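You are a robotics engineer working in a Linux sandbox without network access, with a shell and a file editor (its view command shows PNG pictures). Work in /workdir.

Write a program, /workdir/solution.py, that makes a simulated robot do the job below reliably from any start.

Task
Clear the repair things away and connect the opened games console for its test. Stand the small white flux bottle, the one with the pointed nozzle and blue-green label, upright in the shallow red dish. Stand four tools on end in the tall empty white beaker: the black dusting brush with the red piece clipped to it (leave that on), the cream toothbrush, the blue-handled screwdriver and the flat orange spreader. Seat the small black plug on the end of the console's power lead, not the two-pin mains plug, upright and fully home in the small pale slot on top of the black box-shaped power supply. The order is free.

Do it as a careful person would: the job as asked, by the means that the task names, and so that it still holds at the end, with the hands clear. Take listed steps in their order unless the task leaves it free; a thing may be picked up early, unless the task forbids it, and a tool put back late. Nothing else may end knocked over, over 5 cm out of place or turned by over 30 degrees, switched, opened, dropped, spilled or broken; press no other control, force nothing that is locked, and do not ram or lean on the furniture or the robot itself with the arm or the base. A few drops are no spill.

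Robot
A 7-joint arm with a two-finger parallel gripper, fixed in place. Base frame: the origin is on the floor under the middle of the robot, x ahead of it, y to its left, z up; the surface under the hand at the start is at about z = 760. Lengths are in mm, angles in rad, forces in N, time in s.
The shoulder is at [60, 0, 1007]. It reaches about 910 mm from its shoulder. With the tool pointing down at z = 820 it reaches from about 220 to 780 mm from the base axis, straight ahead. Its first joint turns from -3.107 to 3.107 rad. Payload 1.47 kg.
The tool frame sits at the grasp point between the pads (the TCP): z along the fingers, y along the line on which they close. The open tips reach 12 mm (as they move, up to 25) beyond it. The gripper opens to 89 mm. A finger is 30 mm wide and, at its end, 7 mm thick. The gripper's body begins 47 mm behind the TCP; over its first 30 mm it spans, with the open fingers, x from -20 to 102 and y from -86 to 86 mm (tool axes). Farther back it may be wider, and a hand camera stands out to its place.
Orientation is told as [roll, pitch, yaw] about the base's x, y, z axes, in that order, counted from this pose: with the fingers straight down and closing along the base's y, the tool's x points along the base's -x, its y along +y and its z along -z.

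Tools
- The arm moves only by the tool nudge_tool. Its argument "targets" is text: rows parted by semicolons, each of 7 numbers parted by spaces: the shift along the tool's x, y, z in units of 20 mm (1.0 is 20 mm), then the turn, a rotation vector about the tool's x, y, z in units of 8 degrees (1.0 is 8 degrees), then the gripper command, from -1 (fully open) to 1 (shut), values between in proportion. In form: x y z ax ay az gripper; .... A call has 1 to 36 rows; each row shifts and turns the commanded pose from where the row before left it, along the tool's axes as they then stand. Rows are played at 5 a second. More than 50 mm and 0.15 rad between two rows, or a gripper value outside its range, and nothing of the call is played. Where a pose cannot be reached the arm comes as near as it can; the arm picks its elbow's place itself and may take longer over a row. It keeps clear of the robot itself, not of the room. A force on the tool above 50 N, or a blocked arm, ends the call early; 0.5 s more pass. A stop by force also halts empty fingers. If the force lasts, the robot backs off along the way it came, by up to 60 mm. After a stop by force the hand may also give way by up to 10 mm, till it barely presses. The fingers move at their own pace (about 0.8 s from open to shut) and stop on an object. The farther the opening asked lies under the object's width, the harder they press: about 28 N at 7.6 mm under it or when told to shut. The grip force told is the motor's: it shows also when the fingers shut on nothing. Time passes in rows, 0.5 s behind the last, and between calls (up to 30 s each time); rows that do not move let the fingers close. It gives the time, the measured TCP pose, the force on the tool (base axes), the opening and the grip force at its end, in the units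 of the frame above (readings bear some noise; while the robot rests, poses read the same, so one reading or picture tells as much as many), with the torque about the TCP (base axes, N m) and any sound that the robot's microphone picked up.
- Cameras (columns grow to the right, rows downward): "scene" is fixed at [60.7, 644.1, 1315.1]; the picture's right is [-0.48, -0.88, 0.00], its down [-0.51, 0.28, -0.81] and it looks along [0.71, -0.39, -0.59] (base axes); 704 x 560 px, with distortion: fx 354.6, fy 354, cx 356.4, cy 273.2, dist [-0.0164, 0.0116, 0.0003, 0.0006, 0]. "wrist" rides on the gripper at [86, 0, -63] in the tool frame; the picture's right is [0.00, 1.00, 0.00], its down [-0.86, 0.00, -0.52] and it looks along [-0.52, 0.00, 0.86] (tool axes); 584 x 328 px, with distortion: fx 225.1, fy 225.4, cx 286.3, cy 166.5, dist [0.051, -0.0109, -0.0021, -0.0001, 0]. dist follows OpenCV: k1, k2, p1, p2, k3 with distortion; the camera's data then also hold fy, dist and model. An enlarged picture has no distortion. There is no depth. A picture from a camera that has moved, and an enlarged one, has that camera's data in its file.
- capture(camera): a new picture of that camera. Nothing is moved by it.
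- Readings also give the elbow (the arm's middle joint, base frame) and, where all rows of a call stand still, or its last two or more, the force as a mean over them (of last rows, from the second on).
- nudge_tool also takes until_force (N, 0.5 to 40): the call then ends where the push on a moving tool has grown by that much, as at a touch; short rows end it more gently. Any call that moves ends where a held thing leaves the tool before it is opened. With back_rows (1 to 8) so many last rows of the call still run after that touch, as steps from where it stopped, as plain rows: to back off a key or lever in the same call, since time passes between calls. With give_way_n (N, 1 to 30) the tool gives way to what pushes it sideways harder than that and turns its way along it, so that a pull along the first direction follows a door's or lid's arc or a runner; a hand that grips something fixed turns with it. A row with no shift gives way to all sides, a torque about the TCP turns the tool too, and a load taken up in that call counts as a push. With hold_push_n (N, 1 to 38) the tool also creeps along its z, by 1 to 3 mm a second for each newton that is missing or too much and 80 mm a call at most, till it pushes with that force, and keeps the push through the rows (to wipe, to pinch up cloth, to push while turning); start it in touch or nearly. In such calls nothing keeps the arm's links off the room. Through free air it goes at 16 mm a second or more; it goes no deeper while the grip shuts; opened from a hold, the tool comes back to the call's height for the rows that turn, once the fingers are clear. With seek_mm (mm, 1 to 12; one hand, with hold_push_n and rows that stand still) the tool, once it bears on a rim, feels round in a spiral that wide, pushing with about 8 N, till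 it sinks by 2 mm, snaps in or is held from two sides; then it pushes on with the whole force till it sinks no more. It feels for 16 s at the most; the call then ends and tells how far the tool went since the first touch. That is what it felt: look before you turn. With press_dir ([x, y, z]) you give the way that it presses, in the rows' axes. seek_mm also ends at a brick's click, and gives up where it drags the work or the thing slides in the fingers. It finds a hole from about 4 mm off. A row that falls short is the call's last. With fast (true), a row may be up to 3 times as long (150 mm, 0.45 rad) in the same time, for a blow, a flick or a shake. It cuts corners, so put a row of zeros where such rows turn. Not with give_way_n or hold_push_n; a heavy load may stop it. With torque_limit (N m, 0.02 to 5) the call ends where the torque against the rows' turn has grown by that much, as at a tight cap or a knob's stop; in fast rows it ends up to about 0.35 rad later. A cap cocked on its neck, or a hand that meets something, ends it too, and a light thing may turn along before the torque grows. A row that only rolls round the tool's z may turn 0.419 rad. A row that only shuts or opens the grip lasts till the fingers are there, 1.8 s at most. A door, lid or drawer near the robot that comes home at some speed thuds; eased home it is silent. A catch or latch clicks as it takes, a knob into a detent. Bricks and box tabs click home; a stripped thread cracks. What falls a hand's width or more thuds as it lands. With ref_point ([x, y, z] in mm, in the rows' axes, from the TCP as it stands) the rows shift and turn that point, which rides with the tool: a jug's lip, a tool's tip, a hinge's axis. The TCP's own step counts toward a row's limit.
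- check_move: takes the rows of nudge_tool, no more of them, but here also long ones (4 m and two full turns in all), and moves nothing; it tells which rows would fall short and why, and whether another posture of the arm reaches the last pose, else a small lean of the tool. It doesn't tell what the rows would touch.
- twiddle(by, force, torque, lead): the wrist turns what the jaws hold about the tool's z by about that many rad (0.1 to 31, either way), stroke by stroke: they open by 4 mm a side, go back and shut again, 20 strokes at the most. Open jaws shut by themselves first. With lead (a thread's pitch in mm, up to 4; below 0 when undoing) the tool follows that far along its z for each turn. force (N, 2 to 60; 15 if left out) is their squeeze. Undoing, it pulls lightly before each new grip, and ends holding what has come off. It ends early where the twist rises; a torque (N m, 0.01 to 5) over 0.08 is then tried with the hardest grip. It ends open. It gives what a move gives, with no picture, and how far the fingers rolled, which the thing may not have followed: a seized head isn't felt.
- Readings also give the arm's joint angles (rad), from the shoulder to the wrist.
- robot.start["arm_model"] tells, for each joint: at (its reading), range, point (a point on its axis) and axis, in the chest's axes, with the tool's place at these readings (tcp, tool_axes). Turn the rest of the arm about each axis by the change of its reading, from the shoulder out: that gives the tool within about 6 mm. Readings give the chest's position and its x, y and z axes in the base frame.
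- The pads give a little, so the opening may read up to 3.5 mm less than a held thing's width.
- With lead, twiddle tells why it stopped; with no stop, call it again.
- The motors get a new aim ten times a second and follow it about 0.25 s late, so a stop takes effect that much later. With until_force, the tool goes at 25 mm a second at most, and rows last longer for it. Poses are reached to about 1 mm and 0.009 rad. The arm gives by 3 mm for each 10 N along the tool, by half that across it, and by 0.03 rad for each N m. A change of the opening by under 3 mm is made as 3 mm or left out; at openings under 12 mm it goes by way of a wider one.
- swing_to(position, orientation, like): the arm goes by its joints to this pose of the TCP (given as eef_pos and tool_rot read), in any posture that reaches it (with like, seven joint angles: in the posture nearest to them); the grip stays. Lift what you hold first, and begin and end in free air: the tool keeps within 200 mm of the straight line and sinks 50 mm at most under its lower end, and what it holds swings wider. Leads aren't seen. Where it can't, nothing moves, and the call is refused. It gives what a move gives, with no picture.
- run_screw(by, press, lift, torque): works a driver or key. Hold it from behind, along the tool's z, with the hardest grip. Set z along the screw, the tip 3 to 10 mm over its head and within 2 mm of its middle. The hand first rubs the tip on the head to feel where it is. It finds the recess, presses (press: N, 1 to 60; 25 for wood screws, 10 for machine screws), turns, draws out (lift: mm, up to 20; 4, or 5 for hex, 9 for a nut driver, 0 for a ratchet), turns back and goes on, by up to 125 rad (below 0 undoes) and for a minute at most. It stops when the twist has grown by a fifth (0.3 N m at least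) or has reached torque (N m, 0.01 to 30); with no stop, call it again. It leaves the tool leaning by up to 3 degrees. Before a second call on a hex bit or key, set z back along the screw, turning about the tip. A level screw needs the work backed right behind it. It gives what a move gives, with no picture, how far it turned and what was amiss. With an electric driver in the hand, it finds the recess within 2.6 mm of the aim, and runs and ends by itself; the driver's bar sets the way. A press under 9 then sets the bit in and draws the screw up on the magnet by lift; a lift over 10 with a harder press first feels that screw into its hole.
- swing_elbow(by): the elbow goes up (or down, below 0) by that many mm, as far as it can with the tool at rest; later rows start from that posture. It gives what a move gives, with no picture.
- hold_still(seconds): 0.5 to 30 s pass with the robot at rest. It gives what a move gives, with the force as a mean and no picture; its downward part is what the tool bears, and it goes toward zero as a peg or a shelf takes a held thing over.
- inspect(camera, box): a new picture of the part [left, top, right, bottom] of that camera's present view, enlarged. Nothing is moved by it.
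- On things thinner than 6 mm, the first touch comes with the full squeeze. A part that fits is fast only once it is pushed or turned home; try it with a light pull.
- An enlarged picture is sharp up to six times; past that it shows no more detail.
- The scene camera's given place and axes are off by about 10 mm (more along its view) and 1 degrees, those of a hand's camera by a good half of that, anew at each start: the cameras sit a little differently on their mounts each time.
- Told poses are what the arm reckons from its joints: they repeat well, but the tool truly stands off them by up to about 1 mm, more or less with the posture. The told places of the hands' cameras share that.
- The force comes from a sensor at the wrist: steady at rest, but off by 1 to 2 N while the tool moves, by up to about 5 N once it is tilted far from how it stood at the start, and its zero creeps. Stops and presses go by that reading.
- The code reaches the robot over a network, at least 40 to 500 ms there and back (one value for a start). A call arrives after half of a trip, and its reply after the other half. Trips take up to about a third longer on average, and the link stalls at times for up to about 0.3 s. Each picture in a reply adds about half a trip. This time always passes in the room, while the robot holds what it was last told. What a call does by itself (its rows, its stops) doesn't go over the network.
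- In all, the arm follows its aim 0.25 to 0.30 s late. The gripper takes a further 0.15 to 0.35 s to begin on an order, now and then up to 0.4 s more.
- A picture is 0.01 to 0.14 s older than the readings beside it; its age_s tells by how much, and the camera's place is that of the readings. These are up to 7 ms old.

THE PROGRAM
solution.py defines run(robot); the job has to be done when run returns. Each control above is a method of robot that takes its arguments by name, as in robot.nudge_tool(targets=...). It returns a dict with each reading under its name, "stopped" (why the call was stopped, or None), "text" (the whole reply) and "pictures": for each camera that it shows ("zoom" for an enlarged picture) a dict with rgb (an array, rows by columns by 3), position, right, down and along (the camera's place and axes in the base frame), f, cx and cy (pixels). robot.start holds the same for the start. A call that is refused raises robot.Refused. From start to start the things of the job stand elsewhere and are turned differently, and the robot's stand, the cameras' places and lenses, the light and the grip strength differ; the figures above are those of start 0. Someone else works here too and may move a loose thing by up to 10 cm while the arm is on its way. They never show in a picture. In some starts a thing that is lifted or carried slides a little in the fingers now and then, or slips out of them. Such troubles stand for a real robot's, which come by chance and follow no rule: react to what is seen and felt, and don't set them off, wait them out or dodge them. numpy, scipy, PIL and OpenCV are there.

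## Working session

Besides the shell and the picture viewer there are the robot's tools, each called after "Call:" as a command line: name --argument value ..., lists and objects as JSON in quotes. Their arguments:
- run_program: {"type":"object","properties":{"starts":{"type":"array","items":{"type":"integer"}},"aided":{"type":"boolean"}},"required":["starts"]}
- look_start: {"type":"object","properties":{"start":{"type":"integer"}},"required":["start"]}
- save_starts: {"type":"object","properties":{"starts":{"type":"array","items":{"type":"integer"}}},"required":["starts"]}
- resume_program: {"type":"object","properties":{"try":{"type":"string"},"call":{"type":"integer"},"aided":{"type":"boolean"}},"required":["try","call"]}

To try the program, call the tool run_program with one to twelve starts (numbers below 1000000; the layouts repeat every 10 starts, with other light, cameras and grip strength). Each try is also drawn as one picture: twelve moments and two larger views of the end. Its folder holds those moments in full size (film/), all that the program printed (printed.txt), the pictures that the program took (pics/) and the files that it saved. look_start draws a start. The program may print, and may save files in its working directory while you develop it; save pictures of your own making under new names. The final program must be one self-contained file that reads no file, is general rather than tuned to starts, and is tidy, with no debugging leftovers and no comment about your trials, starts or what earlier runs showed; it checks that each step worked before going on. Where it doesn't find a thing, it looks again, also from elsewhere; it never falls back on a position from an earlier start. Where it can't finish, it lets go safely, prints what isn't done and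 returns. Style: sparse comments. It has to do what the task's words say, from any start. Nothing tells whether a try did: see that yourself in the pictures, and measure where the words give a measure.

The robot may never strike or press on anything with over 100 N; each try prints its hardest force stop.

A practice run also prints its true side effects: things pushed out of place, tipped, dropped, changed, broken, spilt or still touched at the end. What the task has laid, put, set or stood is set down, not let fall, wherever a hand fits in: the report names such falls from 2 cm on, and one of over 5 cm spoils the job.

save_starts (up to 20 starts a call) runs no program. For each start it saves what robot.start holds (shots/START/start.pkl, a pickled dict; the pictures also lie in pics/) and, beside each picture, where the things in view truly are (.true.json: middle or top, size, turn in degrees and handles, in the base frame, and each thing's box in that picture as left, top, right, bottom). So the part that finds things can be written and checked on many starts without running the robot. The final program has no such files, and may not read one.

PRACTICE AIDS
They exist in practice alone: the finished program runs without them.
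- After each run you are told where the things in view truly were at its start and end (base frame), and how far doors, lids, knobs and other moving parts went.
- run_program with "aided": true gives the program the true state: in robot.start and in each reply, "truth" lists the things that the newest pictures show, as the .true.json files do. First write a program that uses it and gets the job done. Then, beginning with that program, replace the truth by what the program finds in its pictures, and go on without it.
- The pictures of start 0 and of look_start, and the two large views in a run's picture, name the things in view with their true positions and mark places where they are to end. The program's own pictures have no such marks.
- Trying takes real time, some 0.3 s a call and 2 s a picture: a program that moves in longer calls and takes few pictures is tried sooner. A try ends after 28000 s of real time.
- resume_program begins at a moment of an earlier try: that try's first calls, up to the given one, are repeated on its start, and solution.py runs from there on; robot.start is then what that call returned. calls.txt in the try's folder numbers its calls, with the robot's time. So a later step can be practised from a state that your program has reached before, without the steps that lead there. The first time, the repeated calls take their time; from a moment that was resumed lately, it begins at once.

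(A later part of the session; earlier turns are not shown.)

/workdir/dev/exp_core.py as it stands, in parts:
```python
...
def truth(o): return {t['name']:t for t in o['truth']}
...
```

```bash
cd /workdir; cat solution.py | head -120; ls runs/014_start1; cat dev/t7.py; sed -n 1,200p dev/exp_core.py
```

```text
import numpy as np
from scipy.spatial.transform import Rotation as Rot
UP=np.array([0.,0,1])
def hand(psi,tau=0.):
    e=np.array([np.cos(psi),np.sin(psi),0]); z=np.sin(tau)*e-np.cos(tau)*UP; x=np.cos(tau)*e+np.sin(tau)*UP
    return np.stack([x,np.cross(z,x),z],1)
def wrap(a): return (a+np.pi)%(2*np.pi)-np.pi
class Kin:
    def __init__(s,start):
        m=start['arm_model']; C=np.array(start['chest axes'],float).T; c=np.array(start['chest position'],float)
        s.at=np.array(m['at']); s.lim=np.array(m['range'])
        s.pt=np.array(m['point'])@C.T+c; s.ax=np.array(m['axis'])@C.T; s.ax/=np.linalg.norm(s.ax,axis=1)[:,None]
        s.tcp=C@m['tcp']+c; s.R=Rot.from_matrix(C@np.array(m['tool_axes']).T).as_matrix()
        s.K=np.array([np.cross(np.eye(3),a) for a in s.ax])
    def fk(s,q):
        q=np.atleast_2d(q)-s.at; n=len(q); R=np.tile(np.eye(3),(n,1,1)); t=np.zeros((n,3)); P=np.empty((n,7,3)); A=np.empty((n,7,3))
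        for j in range(7):
            P[:,j]=R@s.pt[j]+t; A[:,j]=R@s.ax[j]; K=s.K[j]
            R=R@(np.eye(3)+np.sin(q[:,j,None,None])*K+(1-np.cos(q[:,j,None,None]))*(K@K))
            t=P[:,j]-R@s.pt[j]
        return R@s.tcp+t,R@s.R,P,A
    def seed(s,p,R):
        w=p-247*R[:,:,2]-s.pt[0]; az=np.arctan2(w[:,1],w[:,0])
        q=np.zeros((len(p),7)); q[:,0]=az; r=np.hypot(w[:,0],w[:,1])
        q[:,1]=np.interp(r,[150,400,600,720],[-.7,.1,.7,1.2]); q[:,3]=np.interp(r,[150,400,600,720],[2.7,1.9,1.2,.5]); q[:,5]=np.pi-q[:,1]-q[:,3]
        Rq=s.fk(q)[1]; M=np.swapaxes(Rq,1,2)@R
        q[:,6]=np.arctan2(M[:,1,0]-M[:,0,1],M[:,0,0]+M[:,1,1])
        return q
    def ik(s,p,R,q=None,it=40,bias=.3):
        p=np.atleast_2d(p); R=np.broadcast_to(R,(len(p),3,3))
        q=s.seed(p,R) if q is None else np.broadcast_to(q,(len(p),7)).copy()
        lo,hi=s.lim[:,0]+.06,s.lim[:,1]-.06; lo[3]=.45
        for i in range(it):
            pp,RR,P,A=s.fk(q)
            e=np.hstack([(p-pp)/300,Rot.from_matrix(R@np.swapaxes(RR,1,2)).as_rotvec()])
            J=np.concatenate([np.cross(A,pp[:,None]-P)/300,A],2)
            pull=np.zeros_like(q)
            if i<it-8: pull[:,2]=-bias*q[:,2]
            rhs=e-np.einsum('nji,nj->ni',J,pull)
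            dq=pull+(J@np.linalg.solve(np.swapaxes(J,1,2)@J+1e-3*np.eye(6),rhs[...,None]))[...,0]
            q=np.clip(q+dq/np.maximum(1,np.abs(dq).max(1)/.35)[:,None],lo,hi)
        return q,np.abs(e).max(1)<.004
import cv2,pickle
D=np.pi/180; TABLE=760.; OPEN=89.
R0=np.diag([-1.,1,-1])
CAM=np.array([86.,0,-63]); CAX=np.array([-.5174,0,.8558])
def rv(v): return Rot.from_rotvec(v).as_matrix()
def heading(a): return np.array([np.cos(a),np.sin(a),0])
def look(P,dist,R): return np.array(P,float)-R@CAX*dist-R@CAM
def tip(gap): return -29.9+np.sqrt(55**2-(35.5-(OPEN-gap)/2)**2)
def proj(pic,P):
    d=np.array(P,float)-pic['position']
    x,y,z=d@pic['right'],d@pic['down'],d@pic['along']
    return pic['cx']+pic['f']*x/z,pic['cy']+pic['f']*y/z
def truth(o): return {t['name']:t for t in o['truth']}
class A:
    def __init__(s,robot):
        s.r=robot; s.g=1-2*robot.start['finger_gap']/OPEN; s.g=-1 if robot.start['grip_force']<5 else 1; s.T={}; s.upd(robot.start)
        s.k=Kin(robot.start if 'arm_model' in robot.start else pickle.load(open('/workdir/shots/0/start.pkl','rb')))
    def upd(s,o):
        s.o=o
        if 'truth' in o:
            for t in o['truth']: s.T[t['name']+('_top' if 'top' in t else '')]=t
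        if 'eef_pos' in o:
            s.p=np.array(o['eef_pos'],float); s.R=Rot.from_euler('xyz',o['tool_rot']).as_matrix()@R0; s.q=np.array(o['joint angles']); s.gap=o['finger_gap']
        return o
    def rows(s,p,R,step=40,ang=.14):
        p0=s.p; Ra=s.R
        w=Rot.from_matrix(Ra.T@R).as_rotvec()
        n=max(1,int(np.ceil(max(np.linalg.norm(p-p0)/step,np.linalg.norm(w)/ang))))
        return [list((Ra@rv(w*i/n)).T@(p-p0)/n/20)+list(w/n/(8*D))+[s.g] for i in range(n)]
    def play(s,rows,**k):
        for i in range(0,len(rows),36):
            o=s.upd(s.r.nudge_tool(targets='; '.join(' '.join('%.4f'%v for v in r) for r in rows[i:i+36]),**k))
            if o['stopped']: print('STOP',o['stopped']); break
        ex=[k for k in o if k not in('stopped','text','time','eef_pos','tool_rot','wrist_force','torque','finger_gap','grip_force','joint angles','elbow',"joints allow a turn about the tool's z of",'chest position','chest axes','truth','pictures','stops so far','mean force') and not k.startswith('stopped in')]
        for k in ex: print('   +',k,o[k])
        return o
    def go(s,p,R=None,step=40,**k):
        R=s.R if R is None else R
        p=np.array(p,float)
        o=s.play(s.rows(p,R,step),**k)
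        print('go',p.round(1),'err',(s.p-p).round(1),np.round(Rot.from_matrix(s.R@R.T).as_rotvec(),3),'F',o['wrist_force'],'M',o['torque'],'gap',o['finger_gap'],o['grip_force'],'t',o['time'])
        return o
    def grip(s,gap):
        s.g=float(np.clip(1-2*gap/OPEN,-1,1)); o=s.play([[0]*6+[s.g]]*2); print('grip',gap,o['finger_gap'],o['grip_force'],o['wrist_force']); return o
    def swing(s,p,R,like=None):
        if like is None:
            like,ok=s.k.ik(np.array(p,float),R); like=like[0]
            if not ok[0]: print('no ik')
        o=s.upd(s.r.swing_to(position=list(map(float,p)),orientation=list(map(float,Rot.from_matrix(R@R0.T).as_euler('xyz'))),like=list(map(float,like))))
        print('swing',np.round(p,1),'err',(s.p-p).round(1),'like',np.round(like,2),'q',o['joint angles'],'t',o['time'],o['stopped'],'gap',o['finger_gap'],o['wrist_force'])
        return o
    def save(s,name,pic):
        cv2.imwrite(name+'.png',pic['rgb'][...,::-1]); pickle.dump(dict(pic,tcp=s.p,R=s.R),open(name+'.pkl','wb'))
    def cap(s,name,cam='wrist'):
        pic=s.upd(s.r.capture(camera=cam))['pictures'][cam]; s.save(name,pic); return pic
    def zoom(s,name,P,half,cam='wrist'):
        pic=s.scene if cam=='scene' and hasattr(s,'scene') else s.cap(name+'_full',cam)
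        if cam=='scene': s.scene=pic
        u,v=proj(pic,P)
        h,w=pic['rgb'].shape[:2]
        u=np.clip(u,half,w-half); v=np.clip(v,half*h/w,h-half*h/w)
        box=[int(max(0,u-half)),int(max(0,v-half*h/w)),int(min(w,u+half)),int(min(h,v+half*h/w))]
        z=s.upd(s.r.inspect(camera=cam,box=box))['pictures']['zoom']; s.save(name,z); return z
    def show(s,*names):
        for n in names:
            t=s.T.get(n); print('  TRUE',n,t and (t['centre'],t.get('yaw'),t.get('tilt'),t.get('foot_top_z')))
def run(robot):
    a=A(robot); pickle.dump(robot.start,open('start.pkl','wb'))
    V=[(70,430,1130,30,20),(58,700,1120,-20,38),(35,400,1170,-70,31),(25,690,1160,40,31),(0,680,1150,-45,25),(-5,380,1170,70,31),(-35,520,1150,0,10)]
    for i,(az,r,z,dp,tau) in enumerate(V):
        R=hand((az+dp)*D,tau*D); c=np.array([60+r*np.cos(az*D),r*np.sin(az*D),z]); p=c-R@CAM
        a.swing(p,R); a.cap('s%d'%i)
    pickle.dump(a.T,open('truth.pkl','wb'))
    sc=np.array(robot.start['pictures']['scene']['position']); print('scene',sc)
    if abs(sc[0]-397)<10 and sc[2]<1350:
        a.swing([500,100,1250],hand(100*D,125*D)); a.cap('up0')
        a.swing([350,200,1300],hand(120*D,125*D)); a.cap('up1')
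cal.npy
calls.txt
film
film.png
pics
printed.txt
s0.pkl
s0.png
s1.pkl
s1.png
s2.pkl
s2.png
s3.pkl
s3.png
s4.pkl
s4.png
s5.pkl
s5.png
s6.pkl
s6.png
solution.py
start.pkl
truth.pkl
exec(open('dev/lab.py').read())
SH=[BEAKER,DISH,BOTTLE,SPREADER,SCREWDRIVER,TOOTHBRUSH,BRUSH,SUPPLY,PLUG]
R={s.name:[] for s in SH}; tm={s.name:0 for s in SH}
for d in DIRS:
    V=survey(d); T=TR(d)
    for s in SH:
        s.least=0; t=truth_of(s,T); t0=time.time()
        near=truth_of(SUPPLY,T).point(SOCKET) if s is PLUG else None
        f=find(s,V,near); tm[s.name]+=time.time()-t0
        lo,hi=((150,-500),(1020,950)) if near is None else (near[:2]-200,near[:2]+200)
        o=[refine(g,V,(3,1.5)) for g in guesses(s,V,lo,hi,5)]
        flip=max([g.score for g in o if apart(g.place,t.place)<70 and abs(wrap(g.yaw-t.yaw))>1]+[0]); o=max([g.score for g in o if apart(g.place,t.place)>=70 and apart(g.place,SHOULDER)>140]+[0])
        R[s.name].append(err(f,t)+' f%.2f o%.2f'%(flip,o))
for k,r in R.items():
    print(k,round(tm[k]/len(DIRS),1))
    for i in range(0,10,5): print('  ',' |'.join(r[i:i+5]))
import cv2,pickle
D=np.pi/180; TABLE=760.; OPEN=89.
R0=np.diag([-1.,1,-1])
CAM=np.array([86.,0,-63]); CAX=np.array([-.5174,0,.8558])
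def rv(v): return Rot.from_rotvec(v).as_matrix()
def heading(a): return np.array([np.cos(a),np.sin(a),0])
def look(P,dist,R): return np.array(P,float)-R@CAX*dist-R@CAM
def tip(gap): return -29.9+np.sqrt(55**2-(35.5-(OPEN-gap)/2)**2)
def proj(pic,P):
    d=np.array(P,float)-pic['position']
    x,y,z=d@pic['right'],d@pic['down'],d@pic['along']
    return pic['cx']+pic['f']*x/z,pic['cy']+pic['f']*y/z
def truth(o): return {t['name']:t for t in o['truth']}
class A:
    def __init__(s,robot):
        s.r=robot; s.g=1-2*robot.start['finger_gap']/OPEN; s.g=-1 if robot.start['grip_force']<5 else 1; s.T={}; s.upd(robot.start)
        s.k=Kin(robot.start if 'arm_model' in robot.start else pickle.load(open('/workdir/shots/0/start.pkl','rb')))
    def upd(s,o):
        s.o=o
        if 'truth' in o:
            for t in o['truth']: s.T[t['name']+('_top' if 'top' in t else '')]=t
        if 'eef_pos' in o:
            s.p=np.array(o['eef_pos'],float); s.R=Rot.from_euler('xyz',o['tool_rot']).as_matrix()@R0; s.q=np.array(o['joint angles']); s.gap=o['finger_gap']
        return o
    def rows(s,p,R,step=40,ang=.14):
        p0=s.p; Ra=s.R
        w=Rot.from_matrix(Ra.T@R).as_rotvec()
        n=max(1,int(np.ceil(max(np.linalg.norm(p-p0)/step,np.linalg.norm(w)/ang))))
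        return [list((Ra@rv(w*i/n)).T@(p-p0)/n/20)+list(w/n/(8*D))+[s.g] for i in range(n)]
    def play(s,rows,**k):
        for i in range(0,len(rows),36):
            o=s.upd(s.r.nudge_tool(targets='; '.join(' '.join('%.4f'%v for v in r) for r in rows[i:i+36]),**k))
            if o['stopped']: print('STOP',o['stopped']); break
        ex=[k for k in o if k not in('stopped','text','time','eef_pos','tool_rot','wrist_force','torque','finger_gap','grip_force','joint angles','elbow',"joints allow a turn about the tool's z of",'chest position','chest axes','truth','pictures','stops so far','mean force') and not k.startswith('stopped in')]
        for k in ex: print('   +',k,o[k])
        return o
    def go(s,p,R=None,step=40,**k):
        R=s.R if R is None else R
        p=np.array(p,float)
        o=s.play(s.rows(p,R,step),**k)
        print('go',p.round(1),'err',(s.p-p).round(1),np.round(Rot.from_matrix(s.R@R.T).as_rotvec(),3),'F',o['wrist_force'],'M',o['torque'],'gap',o['finger_gap'],o['grip_force'],'t',o['time'])
        return o
    def grip(s,gap):
        s.g=float(np.clip(1-2*gap/OPEN,-1,1)); o=s.play([[0]*6+[s.g]]*2); print('grip',gap,o['finger_gap'],o['grip_force'],o['wrist_force']); return o
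    def swing(s,p,R,like=None):
        if like is None:
            like,ok=s.k.ik(np.array(p,float),R); like=like[0]
            if not ok[0]: print('no ik')
        o=s.upd(s.r.swing_to(position=list(map(float,p)),orientation=list(map(float,Rot.from_matrix(R@R0.T).as_euler('xyz'))),like=list(map(float,like))))
        print('swing',np.round(p,1),'err',(s.p-p).round(1),'like',np.round(like,2),'q',o['joint angles'],'t',o['time'],o['stopped'],'gap',o['finger_gap'],o['wrist_force'])
        return o
    def save(s,name,pic):
        cv2.imwrite(name+'.png',pic['rgb'][...,::-1]); pickle.dump(dict(pic,tcp=s.p,R=s.R),open(name+'.pkl','wb'))
    def cap(s,name,cam='wrist'):
        pic=s.upd(s.r.capture(camera=cam))['pictures'][cam]; s.save(name,pic); return pic
    def zoom(s,name,P,half,cam='wrist'):
        pic=s.scene if cam=='scene' and hasattr(s,'scene') else s.cap(name+'_full',cam)
        if cam=='scene': s.scene=pic
        u,v=proj(pic,P)
        h,w=pic['rgb'].shape[:2]
        u=np.clip(u,half,w-half); v=np.clip(v,half*h/w,h-half*h/w)
        box=[int(max(0,u-half)),int(max(0,v-half*h/w)),int(min(w,u+half)),int(min(h,v+half*h/w))]
        z=s.upd(s.r.inspect(camera=cam,box=box))['pictures']['zoom']; s.save(name,z); return z
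    def show(s,*names):
        for n in names:
            t=s.T.get(n); print('  TRUE',n,t and (t['centre'],t.get('yaw'),t.get('tilt'),t.get('foot_top_z')))
```

View /workdir/start0/pics/000_scene.png

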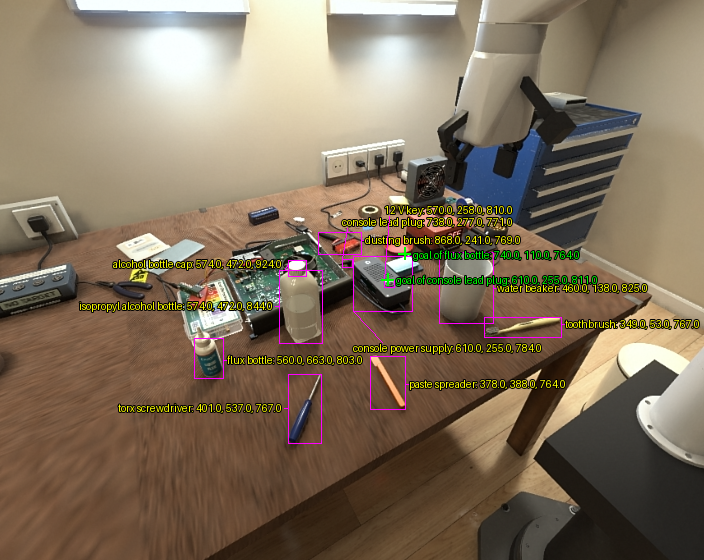

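```bash
cd /workdir; for d in runs/00[2-9]* runs/01[0-3]*; do echo $d: $(ls $d | grep png | grep -v film | sed 's/.png//' | tr '\n' ' '); done; python3 - <<'E'
import pickle
T=pickle.load(open('runs/014_start1/truth.pkl','rb'))
for k,v in T.items(): print(k,{a:b for a,b in v.items() if a not in('name','boxes','box')})
E
```

```text
runs/002_start4: a_plug a_plug_full a_slot_full
runs/003_start4: a_plug a_plug_full a_wide a_wide_full b_psu b_psu_full b_slot b_slot_full c_brush c_brush_full c_plug c_plug_full d_brush d_brush_full e_brush e_brush_full e_plug e_plug_full f_brush f_brush_full f_plug f_plug_full g_brush g_brush_full g_plug g_plug_full
runs/004_start4: flux_bottle flux_bottle_full p1 p1_full p2 p2_full p2w p2w_full paste_spreader paste_spreader_full s1 s1_full s2 s2_full s3 s3_full screw_dish screw_dish_full toothbrush toothbrush_full torx_screwdriver torx_screwdriver_full water_beaker water_beaker_full
runs/005_start9: beaker beaker_full pas_done pas_done_full pas_hang pas_hover pas_in pas_lift pas_pre pas_pre_full pas_sc s0 too_done too_done_full too_hang too_hover too_in too_lift too_pre too_pre_full too_sc tor_done tor_done_full tor_hang tor_hover tor_in tor_lift tor_pre tor_pre_full tor_sc tor_sc_full
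runs/006_start4: hand_x hand_y hand_y_full held held_full lift lift2 lift2_full lift_full lift_sc over over_full over_sc pre pre2 pre2_full pre_full s0
runs/007_start4: open open_full over over_full over_sc over_sc_full seek seek_full touch touch_full up up_full up_sc
runs/008_start4: d11 d11_full d5 d5_full d8 d8_full open open_full over over_full seek seek_full up up_full
runs/009_start4: d15 d15_full d22 d22_full d30 d30_full d38 d38_full open open_full up up_full
runs/010_start4:
runs/011_start0: b_done b_done_full b_hang b_held b_held_full b_hover b_in b_in0 b_lift b_look b_look_full b_open b_out b_pre b_pre2 b_pre2_full b_pre_full b_sc b_sc_full f_done f_done_full f_held f_held_full f_in f_lift f_look f_look_full f_over f_over2 f_pre f_pre_full f_sc s0
runs/012_start0: b_held b_held_full b_lift b_look b_look_full b_pre b_pre2 b_pre2_full b_pre_full b_sc b_sc0 b_sc0_full s0
runs/013_start1: up0 up1
flux bottle {'centre': [543.0, 535.0, 803.0], 'size': [35.0, 35.0, 86.0], 'yaw': -104.0, 'tilt': 0, 'foot_top_z': [760.0, 846.0]}
screw dish_top {'top': [690.0, -90.0, 764.0], 'size': [51.0, 51.0], 'yaw': -90.0}
dusting brush {'centre': [818.0, 41.0, 769.0], 'size': [77.0, 132.0, 19.0], 'yaw': -81.0, 'tilt': 0, 'foot_top_z': [760.0, 779.0]}
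water beaker {'centre': [402.0, -281.0, 825.0], 'size': [96.0, 94.0, 130.0], 'yaw': 127.0, 'tilt': 0, 'foot_top_z': [760.0, 890.0]}
toothbrush {'centre': [318.0, 20.0, 767.0], 'size': [189.0, 16.0, 15.0], 'yaw': 154.0, 'tilt': 0, 'foot_top_z': [760.0, 775.0]}
torx screwdriver {'centre': [447.0, 290.0, 767.0], 'size': [131.0, 17.0, 15.0], 'yaw': -109.0, 'tilt': 0, 'foot_top_z': [760.0, 775.0]}
paste spreader {'centre': [394.0, -136.0, 764.0], 'size': [125.0, 15.0, 9.0], 'yaw': 18.0, 'tilt': 0, 'foot_top_z': [760.0, 769.0]}
console lead plug {'centre': [688.0, 77.0, 771.0], 'size': [27.0, 11.0, 19.0], 'yaw': -89.0, 'tilt': 11, 'foot_top_z': [759.0, 783.0]}
console power supply {'centre': [560.0, 55.0, 784.0], 'size': [156.0, 70.0, 48.0], 'yaw': 180.0, 'tilt': 0, 'foot_top_z': [760.0, 808.0]}
alcohol bottle cap {'centre': [524.0, 272.0, 924.0], 'size': [32.0, 32.0, 16.0], 'yaw': -89.0, 'tilt': 0, 'foot_top_z': [916.0, 932.0]}
12 V key {'centre': [520.0, 58.0, 810.0], 'handles': [[520.0, 58.0, 811.0]], 'moves': 'slides', 'axis': [0.0, 0.0, -1.0], 'now': -0.0, 'shut_open': [0.0, 2.0]}
isopropyl alcohol bottle {'centre': [524.0, 272.0, 844.0], 'size': [62.0, 62.0, 169.0], 'yaw': -89.0, 'tilt': 0, 'foot_top_z': [760.0, 929.0]}
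console front cover {'centre': [580.0, 251.0, 785.0], 'size': [257.0, 60.0, 50.0], 'yaw': -90.0, 'tilt': 0, 'foot_top_z': [760.0, 810.0]}
cooling fan rotor {'centre': [675.0, 213.0, 813.0], 'moves': 'turns', 'axis': [0.0, 0.0, 1.0], 'pivot': [675.0, 213.0, 812.0], 'now': -0.0, 'shut_open': [0.0, 360.0]}
practice board {'centre': [605.0, -45.0, 770.0], 'size': [96.0, 64.0, 20.0], 'yaw': -90.0, 'tilt': 0, 'foot_top_z': [760.0, 780.0]}
flux bottle nozzle cap {'centre': [543.0, 535.0, 857.0], 'size': [27.0, 27.0, 39.0], 'yaw': -104.0, 'tilt': 0, 'foot_top_z': [838.0, 877.0]}
near box latch {'centre': [624.0, 491.0, 778.0], 'handles': [[624.0, 492.0, 774.0]], 'moves': 'turns', 'axis': [1.0, 0.0, 0.0], 'pivot': [624.0, 489.0, 786.0], 'now': -0.0, 'shut_open': [0.0, 90.0]}
resistor bundle {'centre': [607.0, 443.0, 765.0], 'size': [64.0, 26.0, 7.0], 'yaw': -88.0, 'tilt': 0, 'foot_top_z': [762.0, 769.0]}
resistor box lid {'centre': [669.0, 435.0, 791.0], 'handles': [[669.0, 489.0, 787.0]], 'moves': 'turns', 'axis': [1.0, 0.0, 0.0], 'pivot': [669.0, 380.0, 784.0], 'now': -0.0, 'shut_open': [0.0, 105.0]}
programmer board {'centre': [711.0, 455.0, 814.0], 'size': [19.0, 19.0, 63.0], 'yaw': 82.0, 'tilt': 90, 'foot_top_z': [805.0, 824.0]}
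yellow jumper wire {'centre': [718.0, 377.0, 835.0], 'corners': [[740.0, 328.0, 785.0], [698.0, 435.0, 823.0], [698.0, 435.0, 823.0], [739.0, 327.0, 779.0]], 'top_z': 872.0}
red jumper wire {'centre': [722.0, 366.0, 829.0], 'corners': [[743.0, 313.0, 783.0], [703.0, 438.0, 823.0], [703.0, 438.0, 823.0], [736.0, 313.0, 799.0]], 'top_z': 850.0}
black jumper wire {'centre': [724.0, 373.0, 830.0], 'corners': [[748.0, 319.0, 788.0], [705.0, 439.0, 823.0], [705.0, 439.0, 823.0], [747.0, 319.0, 782.0]], 'top_z': 855.0}
green jumper wire {'centre': [716.0, 363.0, 822.0], 'corners': [[736.0, 297.0, 781.0], [711.0, 443.0, 823.0], [711.0, 443.0, 823.0], [728.0, 297.0, 796.0]], 'top_z': 841.0}
blue jumper wire {'centre': [729.0, 370.0, 825.0], 'corners': [[746.0, 311.0, 782.0], [709.0, 442.0, 823.0], [709.0, 442.0, 823.0], [746.0, 311.0, 782.0]], 'top_z': 844.0}
power brick cord {'centre': [698.0, 112.0, 781.0], 'corners': [[970.0, 130.0, 773.0], [968.0, 144.0, 783.0], [446.0, 94.0, 793.0], [448.0, 63.0, 783.0]], 'top_z': 793.0}
keycap puller {'centre': [791.0, 57.0, 780.0], 'size': [33.0, 8.0, 10.0], 'yaw': -81.0, 'tilt': 0, 'foot_top_z': [775.0, 784.0]}
soldering station power key {'centre': [640.0, -172.0, 846.0], 'handles': [[640.0, -172.0, 847.0]], 'moves': 'slides', 'axis': [0.0, 0.0, -1.0], 'now': -0.0, 'shut_open': [0.0, 2.0]}
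screw dish {'centre': [690.0, -90.0, 770.0], 'size': [84.0, 82.0, 19.0], 'yaw': -90.0, 'tilt': 0, 'foot_top_z': [760.0, 779.0]}
soldering iron lead {'centre': [530.0, -206.0, 769.0], 'corners': [[598.0, -168.0, 800.0], [514.0, -117.0, 762.0], [505.0, -298.0, 764.0], [562.0, -315.0, 798.0]], 'top_z': 800.0}
temperature dial {'centre': [682.0, -224.0, 853.0], 'handles': [[682.0, -224.0, 855.0]], 'moves': 'turns', 'axis': [0.0, 0.0, -1.0], 'pivot': [682.0, -224.0, 850.0], 'now': -120.0, 'shut_open': [-120.0, 120.0]}
soldering station {'centre': [670.0, -200.0, 802.0], 'size': [110.0, 125.0, 84.0], 'yaw': -90.0, 'tilt': 0, 'foot_top_z': [760.0, 844.0]}
soldering iron {'centre': [657.0, -315.0, 800.0], 'size': [190.0, 21.0, 21.0], 'yaw': 0.0, 'tilt': 1, 'foot_top_z': [788.0, 811.0]}
brass wool {'centre': [620.0, -410.0, 782.0], 'moves': 'slides', 'axis': [0.0, 0.0, -1.0], 'now': -0.0, 'shut_open': [0.0, 12.0]}
soldering iron stand {'centre': [650.0, -315.0, 783.0], 'size': [64.0, 190.0, 46.0], 'yaw': -90.0, 'tilt': 0, 'foot_top_z': [760.0, 806.0]}
```

```bash
cd /workdir; R=runs; python3 dev/mont.py v/m.png 3 $R/006_start4/pre2.png $R/006_start4/held.png $R/006_start4/over.png $R/007_start4/touch.png $R/007_start4/up.png $R/009_start4/up.png $R/012_start0/b_pre2_full.png $R/012_start0/b_held_full.png $R/012_start0/b_lift.png $R/005_start9/pas_hover.png $R/005_start9/too_in.png $R/005_start9/too_done.png; python3 -c "
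import cv2; print(cv2.imread('v/m.png').shape)"; cat dev/mont.py
```

```text
(2252, 2112, 3)
import sys,cv2,numpy as np
out=sys.argv[1]; nc=int(sys.argv[2]); fs=sys.argv[3:]
ims=[cv2.imread(f) for f in fs]
H=max(i.shape[0] for i in ims); W=max(i.shape[1] for i in ims)
nr=-(-len(ims)//nc); M=np.zeros((nr*H,nc*W,3),np.uint8)
for k,(i,f) in enumerate(zip(ims,fs)):
    i=i.copy(); cv2.putText(i,f.split('/')[-1][:-4],(4,14),0,.5,(0,255,255),1)
    M[k//nc*H:k//nc*H+i.shape[0],k%nc*W:k%nc*W+i.shape[1]]=i
cv2.imwrite(out,M)
```

View /workdir/v/m.png

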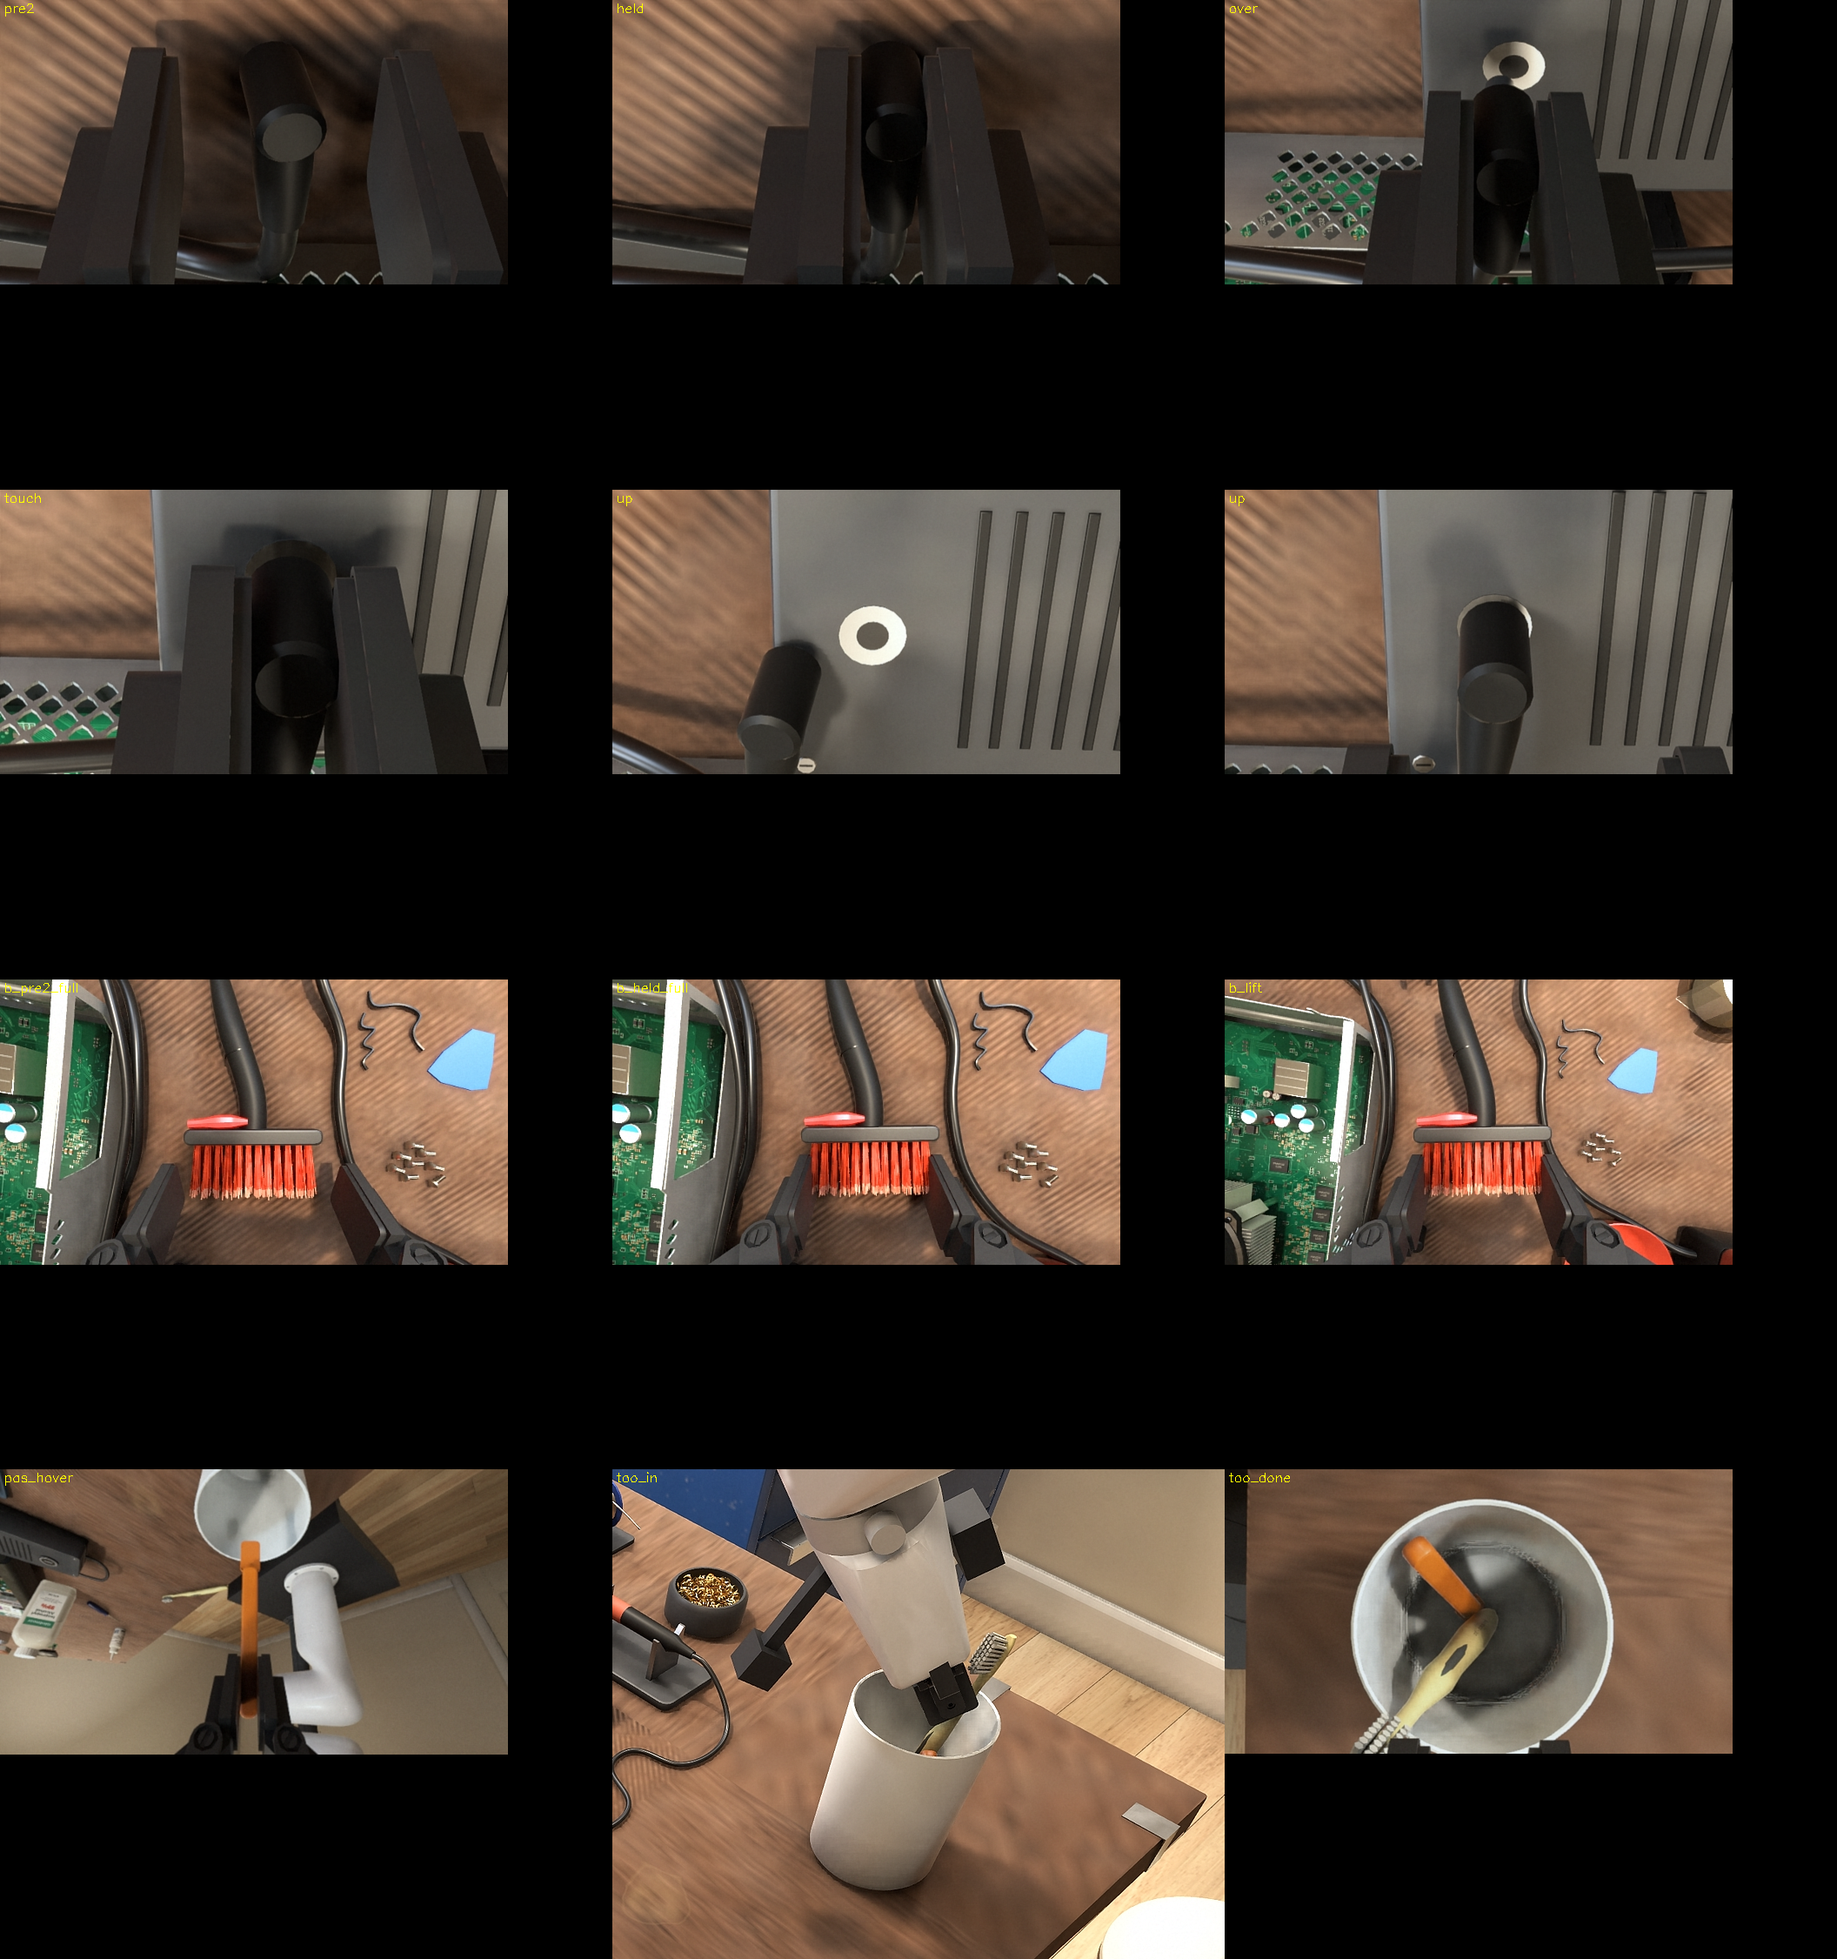

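```bash
cd /workdir; grep -h -i -m3 "check_move" runs/*/calls.txt | head -5; grep -h "fall short" runs/*/printed.txt | head -5; cat runs/009_start4/printed.txt | cut -c1-210 | head -50; sed -n '/^def run/,$p' runs/009_start4/solution.py
```

```text
6 11.1 s check_move
7 11.3 s check_move
8 11.5 s check_move
250 would fall short: row 6, 7 (row 6: the arm is stretched; short by 35.0 mm and 0.0 rad; no clear posture reaches the last pose from here; it does with the tool turned by [0.454, -0.262, 0.0] rad about the base axes) ['stopped', 'text', 'would fall short', 'truth', 'pictures']
150 would fall short: row 5, 6, 7 (row 5: the arm is stretched; short by 34.0 mm and 0.0 rad; no clear posture reaches the last pose from here) ['stopped', 'text', 'would fall short', 'truth', 'pictures']
0 would fall short: row 5, 6, 7, 8, 9 (row 5: the arm is stretched; short by 40.0 mm and 0.0 rad; no clear posture reaches the last pose from here) ['stopped', 'text', 'would fall short', 'truth', 'pictures']
go [619.5 259.  846. ] err [-0.6 -0.1  0.6] [ 0.003  0.002 -0.004] F [6.1, 0.8, -1.2] M [-0.03, -0.08, -0.18] gap 10.9 27.6 t 39.3
STOP stopped in row 6: the force on the tool changed by as much as was asked; the commanded pose now lies on the row's line, as far along as the tool got
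go [619.5 259.  836. ] err [0.5 0.  5.3] [ 0.    -0.002  0.005] F [4.3, 1.1, -0.7] M [-0.03, -0.14, -0.18] gap 10.9 28.3 t 41.2
15 [620.6 259.6 839.7] [-0.8, -2.3, 14.9] [-0.14, -1.77, 12.71] [-0.17, 0.08, -0.19] [622.0, 262.0, 819.0] 6 [560.0, 254.0, 784.0]
  TRUE console lead plug ([622.0, 262.0, 819.0], -94.0, 6, [808.0, 830.0])
   + heard snap
22 [621.  260.8 837.6] [-3.9, -2.3, 22.1] [-2.72, -1.77, 19.74] [-0.19, 0.11, -0.22] [622.0, 263.0, 818.0] 0 [560.0, 254.0, 784.0]
  TRUE console lead plug ([622.0, 263.0, 818.0], -94.0, 0, [808.0, 827.0])
30 [621.1 261.2 834.8] [-6.5, -3.5, 26.8] [-7.23, -3.9, 27.63] [-0.13, 0.2, -0.23] [622.0, 263.0, 818.0] 0 [561.0, 254.0, 784.0]
  TRUE console lead plug ([622.0, 263.0, 818.0], -94.0, 0, [808.0, 827.0])
38 [620.9 261.4 832.5] [-11.1, -5.1, 37.8] [-10.04, -4.67, 35.48] [-0.25, 0.45, -0.26] [622.0, 263.0, 818.0] 0 [561.0, 254.0, 784.0]
  TRUE console lead plug ([622.0, 263.0, 818.0], -94.0, 0, [808.0, 827.0])
   + heard pop
go [620.9 261.4 840.5] err [ 0.1  0.  -8. ] [ 0.002 -0.005  0.003] F [-3.8, -1.7, 25.3] M [-0.22, 0.33, -0.29] gap 10.9 28.4 t 56.1
   + heard snap
grip 30 29.7 0.0 [1.1, 0.5, 1.8]
  TRUE console lead plug ([623.0, 262.0, 818.0], -95.0, 0, [808.0, 827.0])
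go [621.4 262.1 892.2] err [ -3.5  -2.2 -19.9] [-0.007  0.01   0.003] F [-0.5, -0.2, 0.1] M [0.02, -0.07, 0.0] gap 29.7 0.0 t 61.5
  TRUE console lead plug ([623.0, 262.0, 818.0], -95.0, 0, [808.0, 827.0])
  TRUE console power supply ([562.0, 254.0, 784.0], 180.0, 0, [760.0, 808.0])
def run(robot):
    a=A(robot); a.g=1
    S=np.array([620,255,808.]); R=hand(-90*D,0)
    a.go([619.5,259,846],R,step=5)
    a.go([619.5,259,836],R,step=2,until_force=3)
    for F in(15,22,30,38):
        o=a.play([[0]*6+[1]]*8,hold_push_n=F)
        print(F,a.p,o['wrist_force'],o['mean force'],o['torque'],a.T['console lead plug']['centre'],a.T['console lead plug']['tilt'],a.T['console power supply']['centre'])
        a.zoom('d%d'%F,a.p+[0,0,-28],60);a.show('console lead plug')
    a.go(a.p+[0,0,8],R,step=2)
    a.grip(30); a.zoom('open',a.p+[0,0,-28],60); a.show('console lead plug')
    a.go(a.p+[0,0,60],R,step=10); a.zoom('up',S,60); a.show('console lead plug','console power supply')
```

```bash
cd /workdir; grep -v "^swing" runs/005_start9/printed.txt | cut -c1-190 | head -60
```

```text
   + mean force [0.49, 0.68, -0.63]
grip 40 40.3 0.1 [0.4, 0.7, -0.6]
STOP stopped in row 6: the force on the tool passed its limit at 59 N (the readings are from after the stop); the commanded pose is now the measured one
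   + stops so far 1, the hardest at 59 N
   + stopped in row 6 the force on the tool passed its limit at 59 N (the readings are from after the stop); the commanded pose is now the measured one
go [456.9 454.  814.8] err [ 7.6 10.  86.9] [ 0.023 -0.101 -0.002] F [0.4, 0.5, -0.1] M [-0.03, 0.06, 0.06] gap 40.3 0.1 t 10.2
STOP stopped in row 2: the force on the tool changed by as much as was asked; the commanded pose now lies on the row's line, as far along as the tool got
   + stops so far 1, the hardest at 59 N
   + stopped in row 2 the force on the tool changed by as much as was asked; the commanded pose now lies on the row's line, as far along as the tool got
go [456.9 454.  783.8] err [  7.3  10.3 118.1] [ 0.032 -0.088 -0.001] F [0.8, 0.2, -0.4] M [0.01, 0.09, 0.07] gap 40.3 0.0 t 12.8
   + stops so far 1, the hardest at 59 N
go [464.2 464.3 903.4] err [-0.8 -0.2  1.5] [-0.009  0.005  0.002] F [0.2, 1.1, 2.1] M [-0.11, -0.05, 0.11] gap 40.3 0.0 t 13.7
   + mean force [-0.32, 0.83, 2.82]
   + stops so far 1, the hardest at 59 N
grip 0 0.0 20.2 [-0.5, 0.5, 3.2]
   + stops so far 1, the hardest at 59 N
go [464.  464.2 944.9] err [ 0.2 -0.2 -2. ] [-0.002  0.007  0.001] F [1.1, 0.5, -0.9] M [0.03, 0.11, 0.07] gap 0.0 20.8 t 17.0
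  TRUE torx screwdriver ([419.0, 496.0, 767.0], 132.0, 0, [760.0, 775.0])
   + stops so far 1, the hardest at 59 N
go [ 456.9  454.  1080. ] err [-0.5  0.2  0.5] [-0.    -0.    -0.001] F [0.4, 0.8, -0.6] M [-0.04, 0.04, 0.06] gap 0.0 20.9 t 18.9
  TRUE torx screwdriver ([419.0, 496.0, 767.0], 132.0, 0, [760.0, 775.0])
   + stops so far 1, the hardest at 59 N
go [ 471.8 -136.3 1060.6] err [-0.4  0.6  0.7] [-0.004  0.    -0.001] F [0.8, 0.4, 0.1] M [-0.03, 0.05, 0.01] gap 0.0 20.2 t 23.2
   + stops so far 1, the hardest at 59 N
go [ 471.8 -136.3  930.6] err [1.  0.4 0. ] [ 0.003 -0.002  0.007] F [0.8, 0.1, -0.4] M [0.0, 0.08, -0.03] gap 0.0 20.6 t 25.7
   + stops so far 1, the hardest at 59 N
go [ 471.8 -136.3  902.6] err [ 0.3 -0.5 -0.1] [ 0.003 -0.004 -0.001] F [0.7, 0.3, 0.1] M [-0.03, 0.04, 0.0] gap 0.0 20.6 t 27.7
  TRUE torx screwdriver ([419.0, 496.0, 767.0], 132.0, 0, [760.0, 775.0])
  TRUE water beaker ([354.0, -125.0, 825.0], -86.0, 0, [760.0, 890.0])
   + mean force [0.48, 0.31, -0.2]
   + stops so far 1, the hardest at 59 N
grip 10.0 9.9 0.1 [0.5, 0.3, -0.3]
   + stops so far 1, the hardest at 59 N
go [ 488.4 -136.7  958. ] err [-0.  -0.2 -0.4] [-0.004  0.    -0.001] F [0.8, 0.0, -0.4] M [0.01, 0.1, -0.03] gap 9.9 0.0 t 31.5
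   + stops so far 1, the hardest at 59 N
go [ 488.4 -136.9 1087.6] err [0.1 0.  0.2] [ 0.002  0.    -0.   ] F [0.7, 0.1, -0.1] M [0.01, 0.06, -0.01] gap 9.9 0.1 t 33.1
  TRUE torx screwdriver ([419.0, 496.0, 767.0], 132.0, 0, [760.0, 775.0])
  TRUE water beaker ([354.0, -125.0, 825.0], -86.0, 0, [760.0, 890.0])
   + mean force [-0.06, 0.59, -0.51]
   + stops so far 1, the hardest at 59 N
grip 40 40.0 0.0 [0.1, 0.3, -0.6]
   + stops so far 1, the hardest at 59 N
go [297.8 319.4 814.8] err [-0.4  0.8  0. ] [ 0.004 -0.001 -0.007] F [-0.5, 0.8, -0.6] M [-0.02, -0.07, -0.07] gap 40.0 0.1 t 43.5
STOP stopped in row 7: the force on the tool changed by as much as was asked; the commanded pose now lies on the row's line, as far along as the tool got
   + stops so far 1, the hardest at 59 N
   + stopped in row 7 the force on the tool changed by as much as was asked; the commanded pose now lies on the row's line, as far along as the tool got
go [297.8 319.4 783.8] err [ 0.6 -0.1  3.3] [0.002 0.001 0.003] F [-0.2, 0.3, 0.1] M [0.0, -0.05, -0.04] gap 40.0 0.1 t 47.0
   + stops so far 1, the hardest at 59 N
go [298.4 319.3 788.6] err [-0.3  0.5 -0.4] [0.002 0.001 0.003] F [0.2, 0.7, -0.6] M [-0.01, 0.0, -0.01] gap 40.0 0.1 t 48.0
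   + mean force [0.07, 0.62, -0.42]
   + stops so far 1, the hardest at 59 N
grip 0 10.8 28.3 [0.1, 0.5, -0.5]
   + stops so far 1, the hardest at 59 N
go [298.2 319.6 828.2] err [-0.1 -0.4 -0.4] [-0.     0.001 -0.005] F [0.4, 0.8, -0.3] M [-0.06, 0.04, 0.02] gap 10.8 28.1 t 51.3
  TRUE paste spreader ([309.0, 372.0, 804.0], 79.0, 0, [800.0, 809.0])
   + stops so far 1, the hardest at 59 N
go [ 297.8  319.4 1080. ] err [-0.8  0.9  0.6] [-0.003  0.002  0.005] F [0.0, 0.2, -0.6] M [0.02, -0.03, -0.01] gap 10.8 28.0 t 53.8
  TRUE paste spreader ([351.0, -122.0, 1027.0], -49.0, 78, [965.0, 1089.0])
   + stops so far 1, the hardest at 59 N
go [ 359.  -130.9 1033.3] err [-0.   0.9 -0.6] [-0.    -0.003 -0.001] F [0.5, 0.3, -0.7] M [0.0, 0.05, 0.04] gap 10.8 27.5 t 58.1
```

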